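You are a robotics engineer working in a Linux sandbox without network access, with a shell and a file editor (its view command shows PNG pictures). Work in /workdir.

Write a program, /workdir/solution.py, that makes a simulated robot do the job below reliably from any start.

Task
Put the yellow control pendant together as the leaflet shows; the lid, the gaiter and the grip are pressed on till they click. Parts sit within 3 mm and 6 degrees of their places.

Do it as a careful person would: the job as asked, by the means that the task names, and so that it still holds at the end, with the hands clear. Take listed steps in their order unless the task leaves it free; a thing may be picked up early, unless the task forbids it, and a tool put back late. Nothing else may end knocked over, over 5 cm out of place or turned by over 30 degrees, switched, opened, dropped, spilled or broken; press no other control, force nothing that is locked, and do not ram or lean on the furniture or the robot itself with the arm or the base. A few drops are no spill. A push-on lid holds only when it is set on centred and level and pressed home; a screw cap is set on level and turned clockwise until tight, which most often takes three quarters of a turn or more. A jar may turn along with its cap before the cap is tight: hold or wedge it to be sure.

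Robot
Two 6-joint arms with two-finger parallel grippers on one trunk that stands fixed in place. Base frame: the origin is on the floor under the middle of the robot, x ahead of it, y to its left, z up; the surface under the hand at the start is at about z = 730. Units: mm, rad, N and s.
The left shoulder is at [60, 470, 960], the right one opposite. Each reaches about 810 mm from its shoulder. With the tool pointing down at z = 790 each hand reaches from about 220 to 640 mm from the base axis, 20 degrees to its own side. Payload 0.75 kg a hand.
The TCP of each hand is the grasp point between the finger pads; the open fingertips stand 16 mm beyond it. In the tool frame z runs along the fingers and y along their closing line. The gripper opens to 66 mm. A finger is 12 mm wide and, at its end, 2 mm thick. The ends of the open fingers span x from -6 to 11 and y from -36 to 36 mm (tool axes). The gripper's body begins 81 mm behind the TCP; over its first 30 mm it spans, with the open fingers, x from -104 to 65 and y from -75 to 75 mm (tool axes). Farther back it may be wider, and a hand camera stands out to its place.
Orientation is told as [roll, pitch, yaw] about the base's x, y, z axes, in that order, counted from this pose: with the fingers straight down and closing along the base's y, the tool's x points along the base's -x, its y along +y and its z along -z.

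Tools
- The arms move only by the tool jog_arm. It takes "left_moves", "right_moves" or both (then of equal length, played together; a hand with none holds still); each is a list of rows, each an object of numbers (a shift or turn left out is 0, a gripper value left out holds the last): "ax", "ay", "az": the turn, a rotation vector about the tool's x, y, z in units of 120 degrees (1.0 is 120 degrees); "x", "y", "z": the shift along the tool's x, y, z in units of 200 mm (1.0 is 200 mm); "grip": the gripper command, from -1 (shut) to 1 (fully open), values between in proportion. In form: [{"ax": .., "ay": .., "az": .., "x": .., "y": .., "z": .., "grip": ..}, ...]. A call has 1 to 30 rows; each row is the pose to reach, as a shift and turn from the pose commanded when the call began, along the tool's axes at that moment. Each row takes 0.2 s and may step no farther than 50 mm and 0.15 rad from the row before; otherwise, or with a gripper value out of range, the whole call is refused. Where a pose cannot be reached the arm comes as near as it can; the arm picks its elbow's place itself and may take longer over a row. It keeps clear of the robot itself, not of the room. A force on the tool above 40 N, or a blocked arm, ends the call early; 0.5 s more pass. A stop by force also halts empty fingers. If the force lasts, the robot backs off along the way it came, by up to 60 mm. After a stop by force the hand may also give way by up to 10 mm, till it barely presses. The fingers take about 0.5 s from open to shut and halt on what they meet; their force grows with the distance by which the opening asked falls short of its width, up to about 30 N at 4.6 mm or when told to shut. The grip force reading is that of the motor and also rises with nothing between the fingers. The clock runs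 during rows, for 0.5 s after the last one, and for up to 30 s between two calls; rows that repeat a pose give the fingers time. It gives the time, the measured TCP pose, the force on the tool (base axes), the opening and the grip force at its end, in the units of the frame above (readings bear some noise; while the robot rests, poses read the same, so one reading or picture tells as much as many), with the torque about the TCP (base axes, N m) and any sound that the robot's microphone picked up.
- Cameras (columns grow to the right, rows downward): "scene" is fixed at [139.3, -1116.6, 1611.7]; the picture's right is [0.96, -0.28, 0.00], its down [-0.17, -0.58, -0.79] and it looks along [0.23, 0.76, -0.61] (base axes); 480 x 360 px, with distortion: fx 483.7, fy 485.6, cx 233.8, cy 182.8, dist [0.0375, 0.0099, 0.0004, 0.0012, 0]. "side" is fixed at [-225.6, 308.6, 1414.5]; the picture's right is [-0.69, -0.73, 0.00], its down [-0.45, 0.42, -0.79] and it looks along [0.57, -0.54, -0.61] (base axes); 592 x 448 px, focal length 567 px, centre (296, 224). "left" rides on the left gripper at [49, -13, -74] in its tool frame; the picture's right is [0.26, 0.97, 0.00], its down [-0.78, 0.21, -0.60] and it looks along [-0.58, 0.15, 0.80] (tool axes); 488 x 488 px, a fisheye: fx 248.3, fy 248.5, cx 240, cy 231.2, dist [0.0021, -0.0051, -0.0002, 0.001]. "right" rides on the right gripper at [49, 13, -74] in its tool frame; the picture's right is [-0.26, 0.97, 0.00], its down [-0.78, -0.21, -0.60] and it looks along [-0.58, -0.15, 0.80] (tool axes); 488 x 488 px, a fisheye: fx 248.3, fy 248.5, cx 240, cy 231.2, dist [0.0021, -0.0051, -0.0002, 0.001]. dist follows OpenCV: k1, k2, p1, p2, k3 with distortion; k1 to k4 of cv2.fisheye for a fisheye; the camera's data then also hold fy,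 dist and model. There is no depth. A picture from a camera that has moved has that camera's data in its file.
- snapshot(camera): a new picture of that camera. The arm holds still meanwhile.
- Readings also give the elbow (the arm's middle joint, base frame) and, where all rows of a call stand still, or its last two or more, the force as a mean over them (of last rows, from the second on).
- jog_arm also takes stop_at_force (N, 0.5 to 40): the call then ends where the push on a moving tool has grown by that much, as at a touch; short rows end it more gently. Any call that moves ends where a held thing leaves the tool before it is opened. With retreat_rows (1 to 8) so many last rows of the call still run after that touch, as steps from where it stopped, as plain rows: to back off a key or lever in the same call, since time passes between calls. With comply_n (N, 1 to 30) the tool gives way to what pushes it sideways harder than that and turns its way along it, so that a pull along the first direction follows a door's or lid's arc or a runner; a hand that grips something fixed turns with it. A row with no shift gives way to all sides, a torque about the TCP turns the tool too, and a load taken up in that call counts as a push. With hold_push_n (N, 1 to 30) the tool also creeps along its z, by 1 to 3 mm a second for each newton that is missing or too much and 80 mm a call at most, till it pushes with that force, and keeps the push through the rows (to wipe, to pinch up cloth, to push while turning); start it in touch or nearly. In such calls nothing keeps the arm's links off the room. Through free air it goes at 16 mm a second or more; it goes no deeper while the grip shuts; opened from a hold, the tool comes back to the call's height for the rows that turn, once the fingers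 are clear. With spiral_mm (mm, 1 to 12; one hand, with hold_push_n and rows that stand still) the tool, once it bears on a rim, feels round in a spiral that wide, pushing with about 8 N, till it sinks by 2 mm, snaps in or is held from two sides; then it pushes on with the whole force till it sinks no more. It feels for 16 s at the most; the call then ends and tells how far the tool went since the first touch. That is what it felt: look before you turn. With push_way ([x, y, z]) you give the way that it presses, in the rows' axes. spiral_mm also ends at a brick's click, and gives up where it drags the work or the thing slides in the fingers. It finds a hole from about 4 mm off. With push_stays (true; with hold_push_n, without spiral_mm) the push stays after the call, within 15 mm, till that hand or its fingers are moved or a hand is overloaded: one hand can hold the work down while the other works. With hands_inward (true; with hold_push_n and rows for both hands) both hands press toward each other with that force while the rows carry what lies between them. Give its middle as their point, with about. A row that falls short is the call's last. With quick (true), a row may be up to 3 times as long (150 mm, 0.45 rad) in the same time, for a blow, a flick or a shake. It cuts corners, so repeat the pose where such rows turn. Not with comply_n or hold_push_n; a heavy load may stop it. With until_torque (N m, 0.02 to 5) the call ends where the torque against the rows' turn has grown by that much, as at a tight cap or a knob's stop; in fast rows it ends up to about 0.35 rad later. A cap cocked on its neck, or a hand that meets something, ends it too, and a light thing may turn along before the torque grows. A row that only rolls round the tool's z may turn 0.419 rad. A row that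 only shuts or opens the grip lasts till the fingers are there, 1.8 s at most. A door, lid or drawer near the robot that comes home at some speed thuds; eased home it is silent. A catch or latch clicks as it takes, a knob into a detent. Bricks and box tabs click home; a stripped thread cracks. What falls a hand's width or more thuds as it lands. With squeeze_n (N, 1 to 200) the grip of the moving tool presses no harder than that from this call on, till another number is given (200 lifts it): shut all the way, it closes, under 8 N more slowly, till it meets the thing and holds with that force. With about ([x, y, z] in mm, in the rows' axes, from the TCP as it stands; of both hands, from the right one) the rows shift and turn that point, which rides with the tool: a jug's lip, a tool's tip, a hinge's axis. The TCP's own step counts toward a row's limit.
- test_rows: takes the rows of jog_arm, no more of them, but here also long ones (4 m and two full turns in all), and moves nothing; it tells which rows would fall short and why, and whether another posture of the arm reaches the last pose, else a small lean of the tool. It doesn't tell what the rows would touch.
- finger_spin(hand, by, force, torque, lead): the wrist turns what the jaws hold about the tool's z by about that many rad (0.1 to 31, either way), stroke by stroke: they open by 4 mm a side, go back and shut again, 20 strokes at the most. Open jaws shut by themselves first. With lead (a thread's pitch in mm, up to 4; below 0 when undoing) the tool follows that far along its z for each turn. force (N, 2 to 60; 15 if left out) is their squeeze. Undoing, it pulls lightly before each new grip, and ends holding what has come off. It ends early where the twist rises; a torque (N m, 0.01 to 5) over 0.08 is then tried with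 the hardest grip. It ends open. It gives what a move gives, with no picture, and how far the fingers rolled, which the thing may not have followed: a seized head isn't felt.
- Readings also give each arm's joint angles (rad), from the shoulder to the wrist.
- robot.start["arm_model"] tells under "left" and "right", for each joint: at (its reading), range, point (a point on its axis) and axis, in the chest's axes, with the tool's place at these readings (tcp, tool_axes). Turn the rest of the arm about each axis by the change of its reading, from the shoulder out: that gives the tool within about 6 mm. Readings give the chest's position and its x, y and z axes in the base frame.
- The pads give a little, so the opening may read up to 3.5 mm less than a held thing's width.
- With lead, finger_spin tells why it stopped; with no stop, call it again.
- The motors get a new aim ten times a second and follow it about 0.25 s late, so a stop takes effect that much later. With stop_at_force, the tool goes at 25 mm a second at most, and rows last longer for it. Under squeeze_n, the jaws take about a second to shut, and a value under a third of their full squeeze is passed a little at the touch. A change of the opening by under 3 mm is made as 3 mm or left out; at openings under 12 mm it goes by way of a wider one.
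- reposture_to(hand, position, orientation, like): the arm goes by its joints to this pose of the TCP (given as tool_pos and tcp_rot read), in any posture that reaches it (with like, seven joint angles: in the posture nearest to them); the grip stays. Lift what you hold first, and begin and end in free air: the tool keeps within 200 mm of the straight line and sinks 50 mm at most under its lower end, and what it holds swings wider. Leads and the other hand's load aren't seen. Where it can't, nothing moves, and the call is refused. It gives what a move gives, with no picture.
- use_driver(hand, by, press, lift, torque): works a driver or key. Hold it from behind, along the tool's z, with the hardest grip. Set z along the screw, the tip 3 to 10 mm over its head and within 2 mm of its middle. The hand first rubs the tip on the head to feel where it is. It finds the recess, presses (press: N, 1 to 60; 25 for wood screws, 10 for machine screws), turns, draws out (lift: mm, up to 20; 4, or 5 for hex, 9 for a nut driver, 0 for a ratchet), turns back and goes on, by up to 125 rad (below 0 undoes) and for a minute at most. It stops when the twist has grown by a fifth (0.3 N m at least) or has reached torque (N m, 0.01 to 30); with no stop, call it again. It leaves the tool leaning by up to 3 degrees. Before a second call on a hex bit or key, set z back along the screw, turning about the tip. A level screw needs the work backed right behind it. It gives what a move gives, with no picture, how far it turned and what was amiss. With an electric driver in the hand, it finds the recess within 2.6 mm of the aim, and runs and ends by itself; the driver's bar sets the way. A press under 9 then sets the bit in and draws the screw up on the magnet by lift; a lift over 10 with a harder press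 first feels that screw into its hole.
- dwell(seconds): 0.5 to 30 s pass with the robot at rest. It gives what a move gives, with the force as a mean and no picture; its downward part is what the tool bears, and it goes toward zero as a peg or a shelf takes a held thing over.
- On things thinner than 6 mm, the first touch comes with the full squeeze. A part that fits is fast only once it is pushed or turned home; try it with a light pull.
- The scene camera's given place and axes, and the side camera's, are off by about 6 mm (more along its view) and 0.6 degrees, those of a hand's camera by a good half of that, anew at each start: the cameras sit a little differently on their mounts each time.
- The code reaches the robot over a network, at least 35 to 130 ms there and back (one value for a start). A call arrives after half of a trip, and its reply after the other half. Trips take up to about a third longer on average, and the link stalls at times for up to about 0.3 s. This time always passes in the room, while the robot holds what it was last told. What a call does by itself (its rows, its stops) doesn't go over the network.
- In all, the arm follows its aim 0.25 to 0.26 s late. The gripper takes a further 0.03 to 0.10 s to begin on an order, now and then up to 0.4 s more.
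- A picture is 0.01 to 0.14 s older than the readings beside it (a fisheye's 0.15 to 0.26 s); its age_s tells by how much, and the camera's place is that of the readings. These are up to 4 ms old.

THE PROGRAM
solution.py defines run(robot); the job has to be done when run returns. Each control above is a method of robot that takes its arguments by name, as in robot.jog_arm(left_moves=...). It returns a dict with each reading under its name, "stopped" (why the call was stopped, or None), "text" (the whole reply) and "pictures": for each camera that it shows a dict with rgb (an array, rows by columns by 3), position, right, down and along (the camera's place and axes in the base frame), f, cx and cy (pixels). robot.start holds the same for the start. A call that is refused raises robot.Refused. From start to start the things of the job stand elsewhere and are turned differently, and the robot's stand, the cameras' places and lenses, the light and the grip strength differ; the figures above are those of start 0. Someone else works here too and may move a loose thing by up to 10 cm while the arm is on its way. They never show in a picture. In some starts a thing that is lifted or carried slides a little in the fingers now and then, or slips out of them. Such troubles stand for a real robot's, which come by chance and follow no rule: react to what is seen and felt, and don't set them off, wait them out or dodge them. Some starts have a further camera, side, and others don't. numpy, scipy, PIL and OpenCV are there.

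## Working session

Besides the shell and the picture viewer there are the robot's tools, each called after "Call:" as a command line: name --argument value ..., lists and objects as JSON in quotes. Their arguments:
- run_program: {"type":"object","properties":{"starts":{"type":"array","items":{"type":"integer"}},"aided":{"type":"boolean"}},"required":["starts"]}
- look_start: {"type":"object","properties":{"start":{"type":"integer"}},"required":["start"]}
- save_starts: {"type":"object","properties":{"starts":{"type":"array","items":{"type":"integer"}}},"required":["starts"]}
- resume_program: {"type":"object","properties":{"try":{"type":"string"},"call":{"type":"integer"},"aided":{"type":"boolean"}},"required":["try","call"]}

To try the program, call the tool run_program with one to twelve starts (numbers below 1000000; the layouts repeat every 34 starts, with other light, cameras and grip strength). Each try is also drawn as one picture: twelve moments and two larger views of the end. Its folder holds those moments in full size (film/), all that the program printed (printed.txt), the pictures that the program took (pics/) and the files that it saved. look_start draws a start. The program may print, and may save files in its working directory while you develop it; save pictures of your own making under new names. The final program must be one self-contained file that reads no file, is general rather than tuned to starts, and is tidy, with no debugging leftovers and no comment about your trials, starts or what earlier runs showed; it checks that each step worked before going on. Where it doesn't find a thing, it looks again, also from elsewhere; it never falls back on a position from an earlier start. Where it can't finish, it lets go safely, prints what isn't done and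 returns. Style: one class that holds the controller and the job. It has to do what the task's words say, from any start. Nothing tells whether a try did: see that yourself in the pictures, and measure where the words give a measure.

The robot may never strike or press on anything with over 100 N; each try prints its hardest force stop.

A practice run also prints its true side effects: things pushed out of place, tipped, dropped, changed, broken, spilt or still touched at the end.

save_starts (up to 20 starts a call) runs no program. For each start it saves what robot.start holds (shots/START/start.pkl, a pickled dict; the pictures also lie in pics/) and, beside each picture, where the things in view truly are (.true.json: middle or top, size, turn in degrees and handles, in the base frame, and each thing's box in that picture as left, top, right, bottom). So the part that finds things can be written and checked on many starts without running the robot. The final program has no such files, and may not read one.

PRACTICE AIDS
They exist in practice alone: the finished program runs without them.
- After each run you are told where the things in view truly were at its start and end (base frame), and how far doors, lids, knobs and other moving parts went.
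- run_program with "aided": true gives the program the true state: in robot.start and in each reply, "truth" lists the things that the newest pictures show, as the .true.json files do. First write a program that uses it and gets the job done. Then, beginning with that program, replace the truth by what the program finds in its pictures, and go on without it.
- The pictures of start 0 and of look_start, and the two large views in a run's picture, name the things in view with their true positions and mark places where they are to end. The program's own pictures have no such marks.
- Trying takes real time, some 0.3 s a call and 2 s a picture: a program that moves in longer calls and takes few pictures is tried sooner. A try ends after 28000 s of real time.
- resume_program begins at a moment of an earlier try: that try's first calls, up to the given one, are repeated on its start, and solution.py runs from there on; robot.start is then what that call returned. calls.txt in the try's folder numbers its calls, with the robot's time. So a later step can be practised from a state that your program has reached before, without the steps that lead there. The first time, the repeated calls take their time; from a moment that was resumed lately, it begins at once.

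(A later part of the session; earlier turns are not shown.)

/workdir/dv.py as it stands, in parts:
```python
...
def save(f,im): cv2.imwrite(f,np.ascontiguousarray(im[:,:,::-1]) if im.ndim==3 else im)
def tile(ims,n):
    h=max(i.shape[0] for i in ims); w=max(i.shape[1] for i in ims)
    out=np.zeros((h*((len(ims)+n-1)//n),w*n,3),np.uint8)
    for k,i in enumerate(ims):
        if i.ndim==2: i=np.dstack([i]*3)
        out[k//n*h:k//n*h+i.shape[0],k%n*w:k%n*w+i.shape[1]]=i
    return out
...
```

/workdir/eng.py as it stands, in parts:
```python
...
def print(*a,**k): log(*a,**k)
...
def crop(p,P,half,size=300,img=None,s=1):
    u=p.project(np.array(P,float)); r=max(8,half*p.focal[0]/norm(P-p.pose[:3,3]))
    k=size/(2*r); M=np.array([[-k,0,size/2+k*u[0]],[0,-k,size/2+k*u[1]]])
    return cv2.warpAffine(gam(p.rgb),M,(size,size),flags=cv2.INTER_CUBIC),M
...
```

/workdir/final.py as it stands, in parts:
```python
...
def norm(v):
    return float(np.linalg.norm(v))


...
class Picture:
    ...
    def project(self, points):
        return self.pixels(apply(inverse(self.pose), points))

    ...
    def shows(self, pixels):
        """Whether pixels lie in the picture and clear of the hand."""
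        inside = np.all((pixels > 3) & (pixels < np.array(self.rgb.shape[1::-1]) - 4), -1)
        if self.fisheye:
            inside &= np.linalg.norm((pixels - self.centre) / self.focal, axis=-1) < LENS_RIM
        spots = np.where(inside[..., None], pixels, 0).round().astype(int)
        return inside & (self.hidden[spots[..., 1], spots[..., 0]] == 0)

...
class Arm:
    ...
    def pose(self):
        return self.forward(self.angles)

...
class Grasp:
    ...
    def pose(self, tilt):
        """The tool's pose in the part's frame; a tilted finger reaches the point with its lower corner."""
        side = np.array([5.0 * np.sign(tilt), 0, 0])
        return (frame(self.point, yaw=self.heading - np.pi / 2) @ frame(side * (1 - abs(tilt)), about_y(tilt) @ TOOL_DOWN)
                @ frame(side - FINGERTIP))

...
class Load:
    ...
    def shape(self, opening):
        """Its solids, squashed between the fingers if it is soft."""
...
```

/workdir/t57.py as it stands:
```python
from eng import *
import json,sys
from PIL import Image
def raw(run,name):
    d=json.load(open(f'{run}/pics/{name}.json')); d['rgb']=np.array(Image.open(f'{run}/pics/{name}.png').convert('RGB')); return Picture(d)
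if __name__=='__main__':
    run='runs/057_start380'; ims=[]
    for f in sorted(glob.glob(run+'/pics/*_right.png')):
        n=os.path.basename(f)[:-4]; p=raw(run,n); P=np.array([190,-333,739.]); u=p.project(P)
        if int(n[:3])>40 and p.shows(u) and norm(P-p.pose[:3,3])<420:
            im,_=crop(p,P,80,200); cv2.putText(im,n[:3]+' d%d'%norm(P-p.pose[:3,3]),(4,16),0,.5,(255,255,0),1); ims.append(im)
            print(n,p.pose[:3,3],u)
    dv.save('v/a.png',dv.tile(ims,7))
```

```bash
cd /workdir && cat > t70.py <<'E'
from t57 import *
cases={517:(429,-76.5,-4.5),521:(452,-188,-91),524:(470,-160,-90)}
rows=[]
for s,(x,y,a) in cases.items():
    run=f'runs/069_start{s}'; a=np.radians(a); d=np.array([np.cos(a),np.sin(a),0]); C=np.array([x,y,752.])
    c=[]
    for f in sorted(glob.glob(run+'/pics/*_right.png')+glob.glob(run+'/pics/*_left.png')):
        n=os.path.basename(f)[:-4]; k=int(n[:3])
        if not 150<k<340: continue
        p=raw(run,n)
        if all(p.shows(p.project(C+e*62*d)) for e in (-1,1)) and norm(C-p.pose[:3,3])<330: c.append((n,p))
    print(s,[n for n,_ in c])
    ims=[]
    for n,p in c:
        im,_=crop(p,C,110,220); cv2.putText(im,f'{s} {n[:5]}',(4,16),0,.5,(255,0,0),2); ims.append(im)
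    dv.save(f'v/d{s}.png',dv.tile(ims,7))
E
python t70.py
```

```text
517 ['156_right', '160_right', '162_right', '166_right', '174_right', '177_right', '181_right', '188_right', '196_right', '200_right', '203_right', '205_right', '221_right', '225_right', '245_right', '247_right', '260_right', '269_right', '279_right', '281_right', '285_right', '301_right', '305_right', '308_right', '310_right', '312_right', '321_right', '323_right', '327_right', '335_right', '339_right']
521 ['152_right', '172_right', '174_right', '176_right', '180_right', '189_right', '193_right', '198_right', '215_right', '220_right', '233_right', '259_right', '262_right', '264_right', '305_right', '313_right', '331_right', '334_right', '336_right']
524 ['166_right', '182_right', '191_right', '209_right', '219_right', '222_right', '235_right', '240_right', '262_right', '264_right', '269_left', '291_right', '301_right', '304_right', '308_right', '332_right', '336_right', '338_right']
```

View /workdir/v/d517.png

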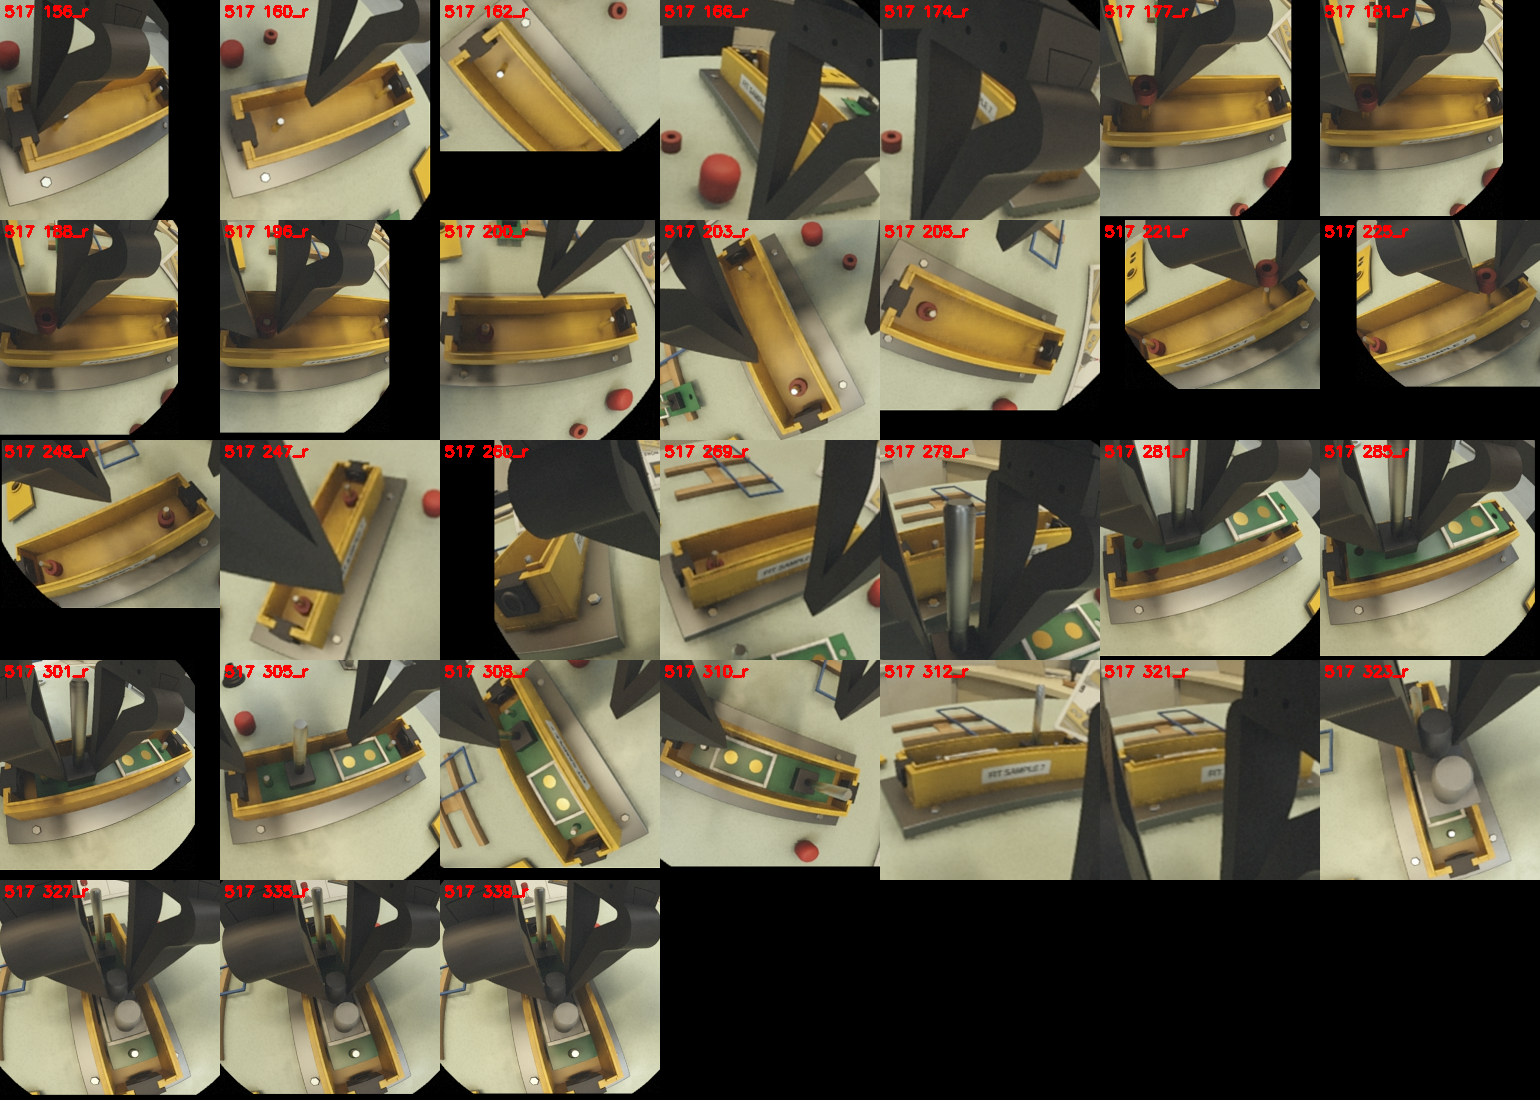

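View /workdir/v/d521.png

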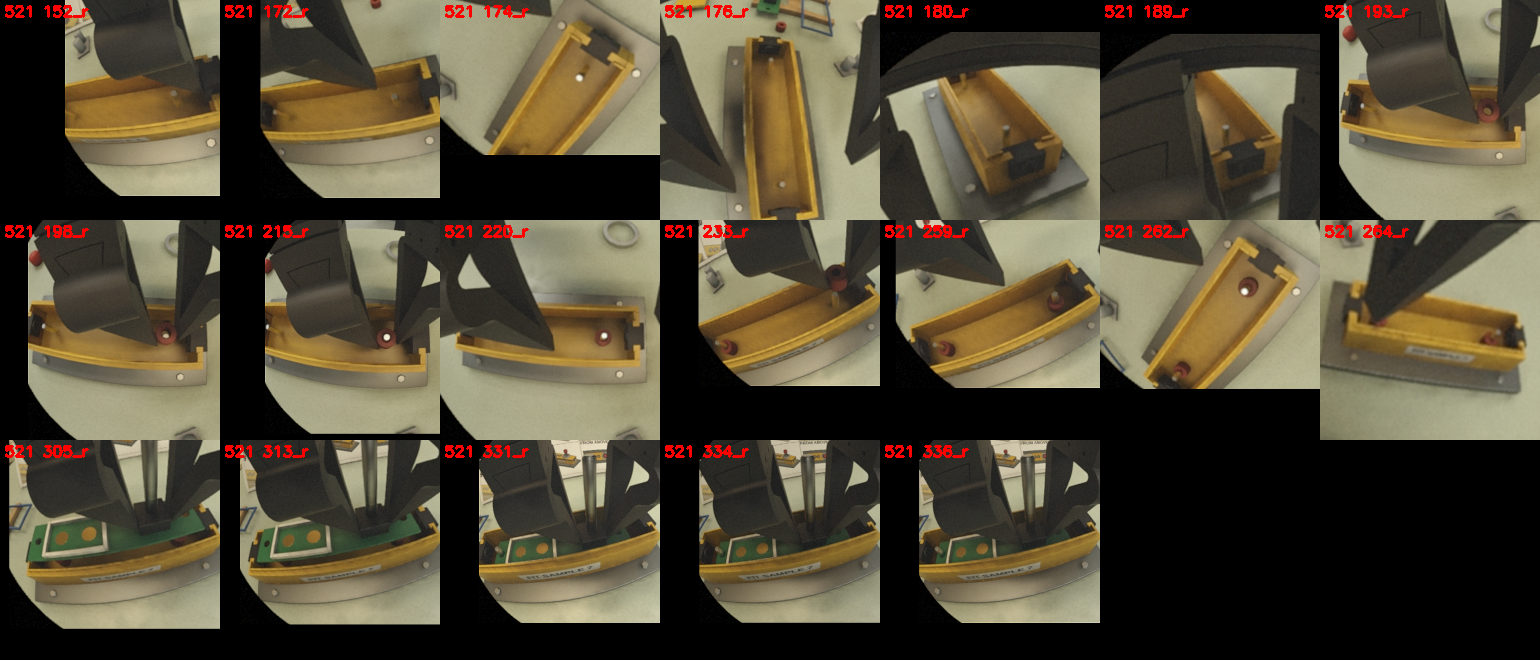

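View /workdir/v/d524.png

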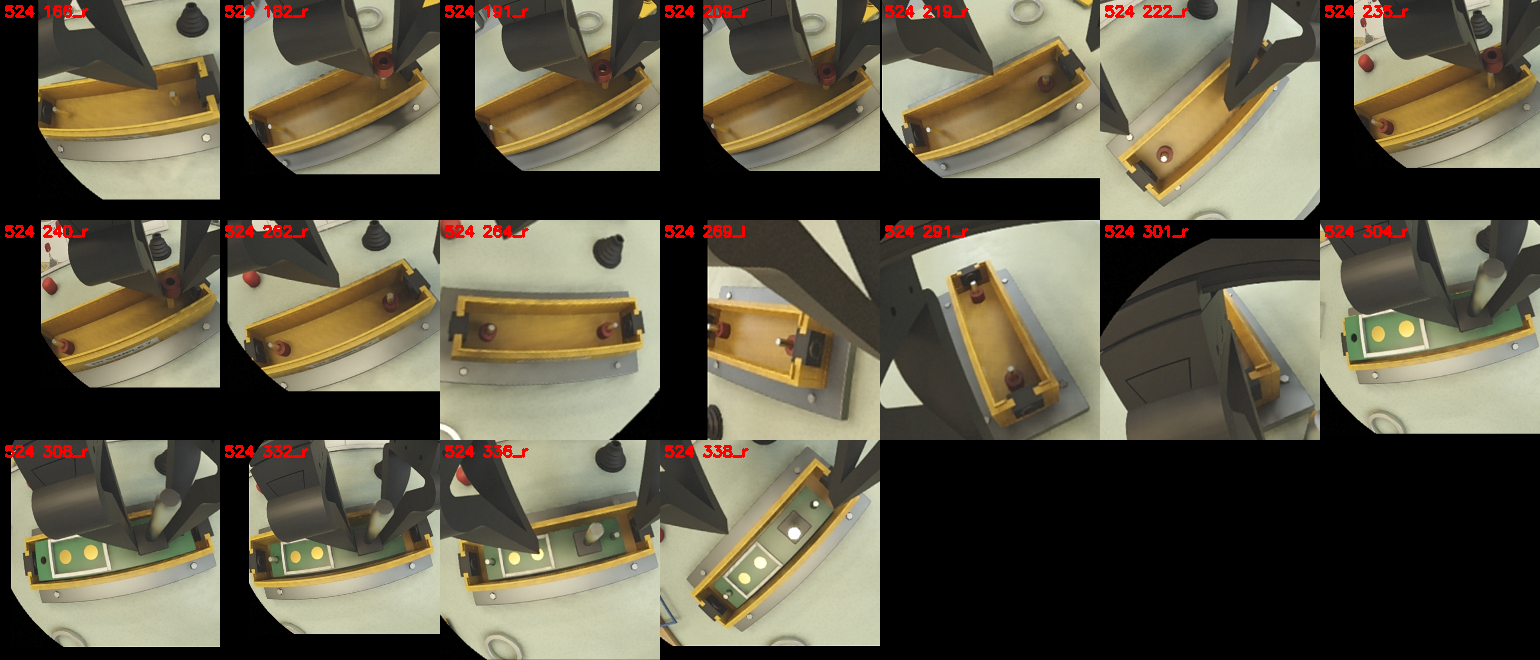

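```bash
cd /workdir && ls runs/069_start521/film; cat runs/069_start521/printed.txt; grep -v "jog_arm$\|snapshot$" runs/069_start52[0-4]/calls.txt runs/069_start51[3-9]/calls.txt | head -40; cat slips.py | head -30; python - <<'E'
from PIL import Image
print(Image.open('/workdir/runs/069_start521/film.png').size)
E
grep -n "stopped\|leaves\|slip\|text" src/f_ctl.py | head -20
```

```text
00_0s.png
01_43s.png
02_83s.png
03_128s.png
04_182s.png
05_253s.png
06_350s.png
07_490s.png
08_693s.png
09_815s.png
10_953s.png
11_1085s.png
The pendant is put together.
import glob,re,sys
for f in sorted(glob.glob('runs/%s*/log.txt'%sys.argv[1])):
    L=open(f).read().splitlines(); t0=0
    for i,l in enumerate(L):
        m=re.match(r'\[([\d.]+)\] (closed|SLIP)(.*)',l)
        if m and m[2]=='closed': t0=float(m[1])
        elif m:
            mv=[x for x in L[i:i+40] if 'MOVED' in x][:1]
            print(f[5:17],'%.1f'%(float(m[1])-t0),re.sub(' +',' ',m[3]),mv and mv[0].split('->')[1])
(1280, 1000)
85:            stopped = self.reply["stopped"]
87:            arm.aim = arm.reading if stopped else arm.solve(aim)
88:            for sound in re.findall(r"\b(snap|click|pop)", self.reply["text"]):
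91:            if arm.load and (arm.opening < 2 or "left the tool" in (stopped or "")):
96:                raise Trouble(f"the {thing.kind.name} slipped out of the fingers")
97:            if stopped:
115:            raise Trouble(f"the {arm.side} arm was stopped on its way")
```

View /workdir/runs/069_start521/film.png

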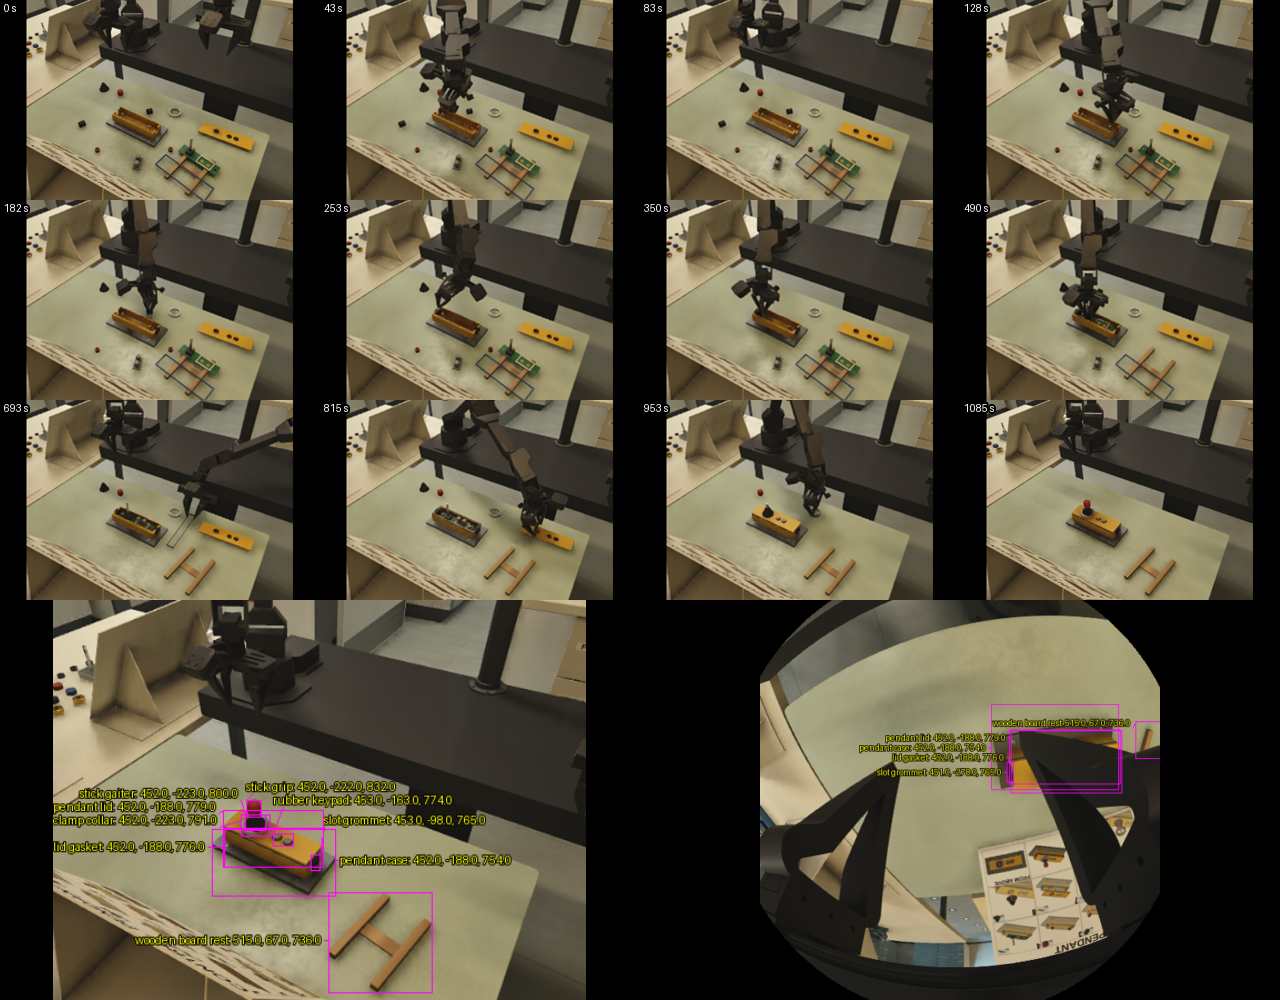

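```bash
cd /workdir && cat runs/069_start521/pics/152_right.json; echo; cat > t71.py <<'E'
from t57 import *
import sys
def tcp(p,side):
    s=1 if side=='right' else -1
    R=np.array([[-0.26*s,0.97,0],[-0.78,-0.21*s,-0.60],[-0.58,-0.15*s,0.80]]).T  # camera axes in tool axes
    return p.pose[:3,3]-p.pose[:3,:3]@R.T@np.array([49,13*s,-74.])
for s in map(int,sys.argv[1:]):
    run=f'runs/069_start{s}'; ims=[]
    for f in sorted(glob.glob(run+'/pics/*_right.png')+glob.glob(run+'/pics/*_left.png')):
        n=os.path.basename(f)[:-4]
        if int(n[:3])<25: continue
        p=raw(run,n); P=tcp(p,n[4:])
        a=np.array(Image.open(f).convert('RGB')); u=p.project(P).astype(int)
        im=cv2.resize(a[max(u[1]-40,0):u[1]+170,u[0]-105:u[0]+105],(104,104),interpolation=cv2.INTER_AREA)
        cv2.putText(im,n[:3]+n[4],(1,11),0,.4,(255,255,0),1); ims.append(im)
    dv.save(f'v/s{s}.png',dv.tile(ims,15)); print(s,len(ims))
E
python t71.py 513 514 515 516 517 518 519 520 521 522 523 524
```

```text
{"position": [407.9, -268.4, 866.0], "right": [0.2438, 0.9696, -0.0187], "down": [0.7942, -0.1885, 0.5777], "along": [0.5567, -0.1557, -0.816], "f": 248.3, "cx": 240.0, "cy": 231.2, "fy": 248.5, "dist": [0.0021, -0.0051, -0.0002, 0.001], "model": "fisheye", "age_s": 0.201}
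513 103
514 103
515 100
516 102
517 108
518 101
519 107
520 132
521 106
522 126
523 115
524 119
```

View /workdir/v/s520.png

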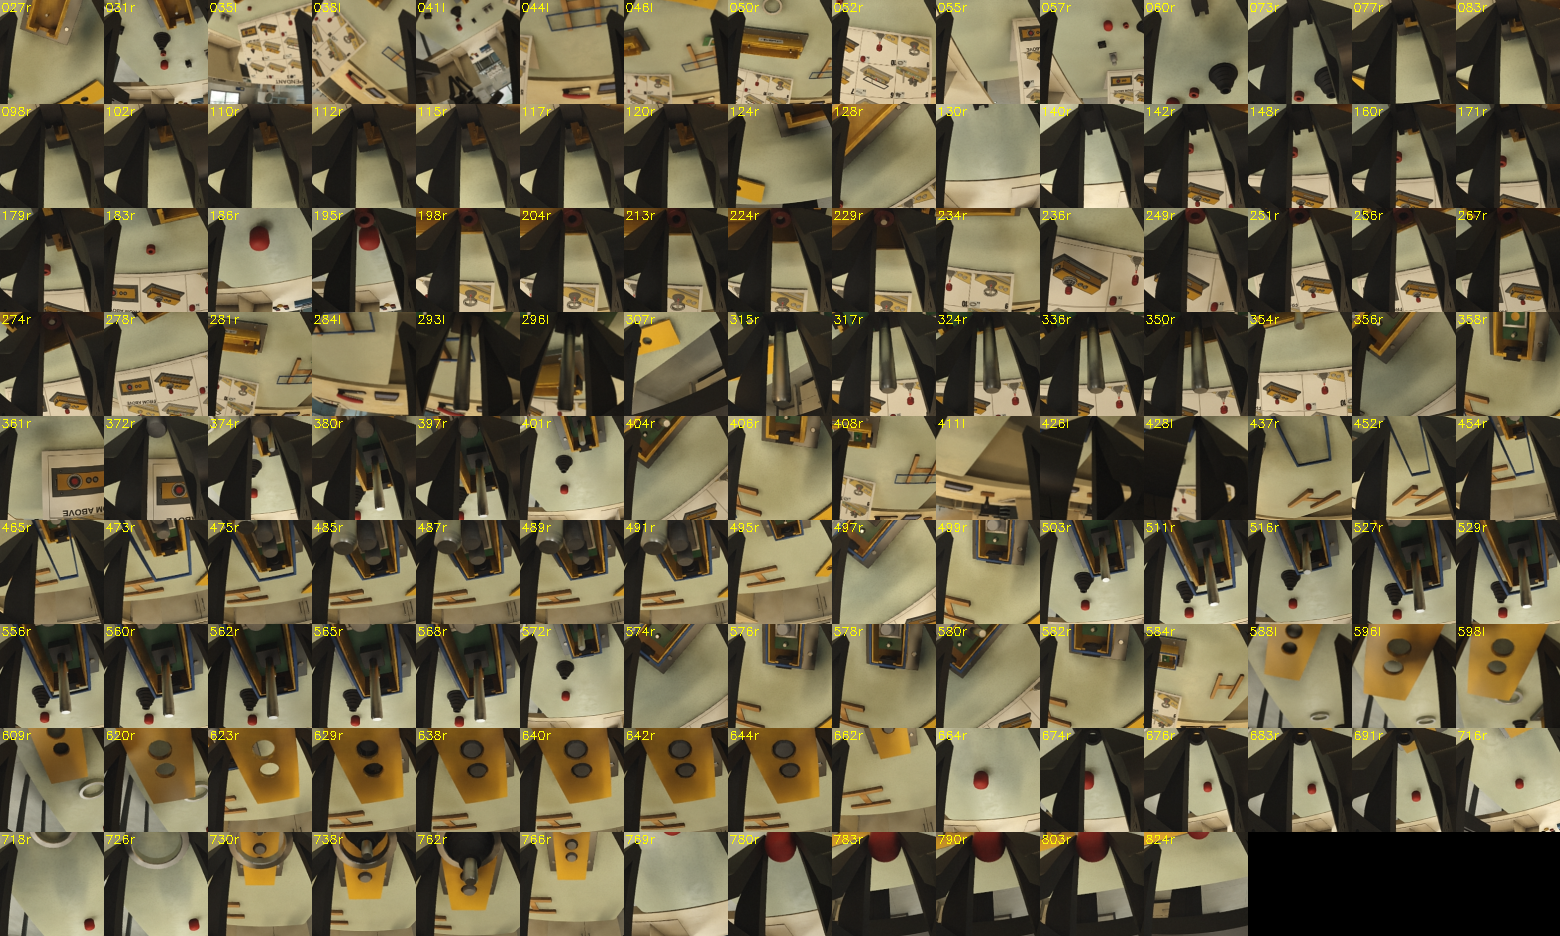

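```bash
cd /workdir && sed -i 's/a\[max(u\[1\]-40,0):u\[1\]+170,u\[0\]-105:u\[0\]+105\],(104,104)/a[max(u[1]-115,0):u[1]+95,u[0]-105:u[0]+105],(90,90)/; s/dv.tile(ims,15)/dv.tile(ims,17)/' t71.py && python t71.py 513 514 515 516 517 518 519 521 522 523 524 >/dev/null && python - <<'E'
from PIL import Image
import numpy as np
for name,ss in dict(a=(522,524),b=(523,519),c=(521,517),d=(513,514),e=(515,516),f=(518,)).items():
    ims=[np.array(Image.open(f'v/s{s}.png').convert('RGB')) for s in ss]
    out=[]
    for im in ims: out+= [im,np.full((8,im.shape[1],3),255,np.uint8)]
    Image.fromarray(np.vstack(out)).save(f'v/g{name}.png')
E
```

```text
(no output)
```

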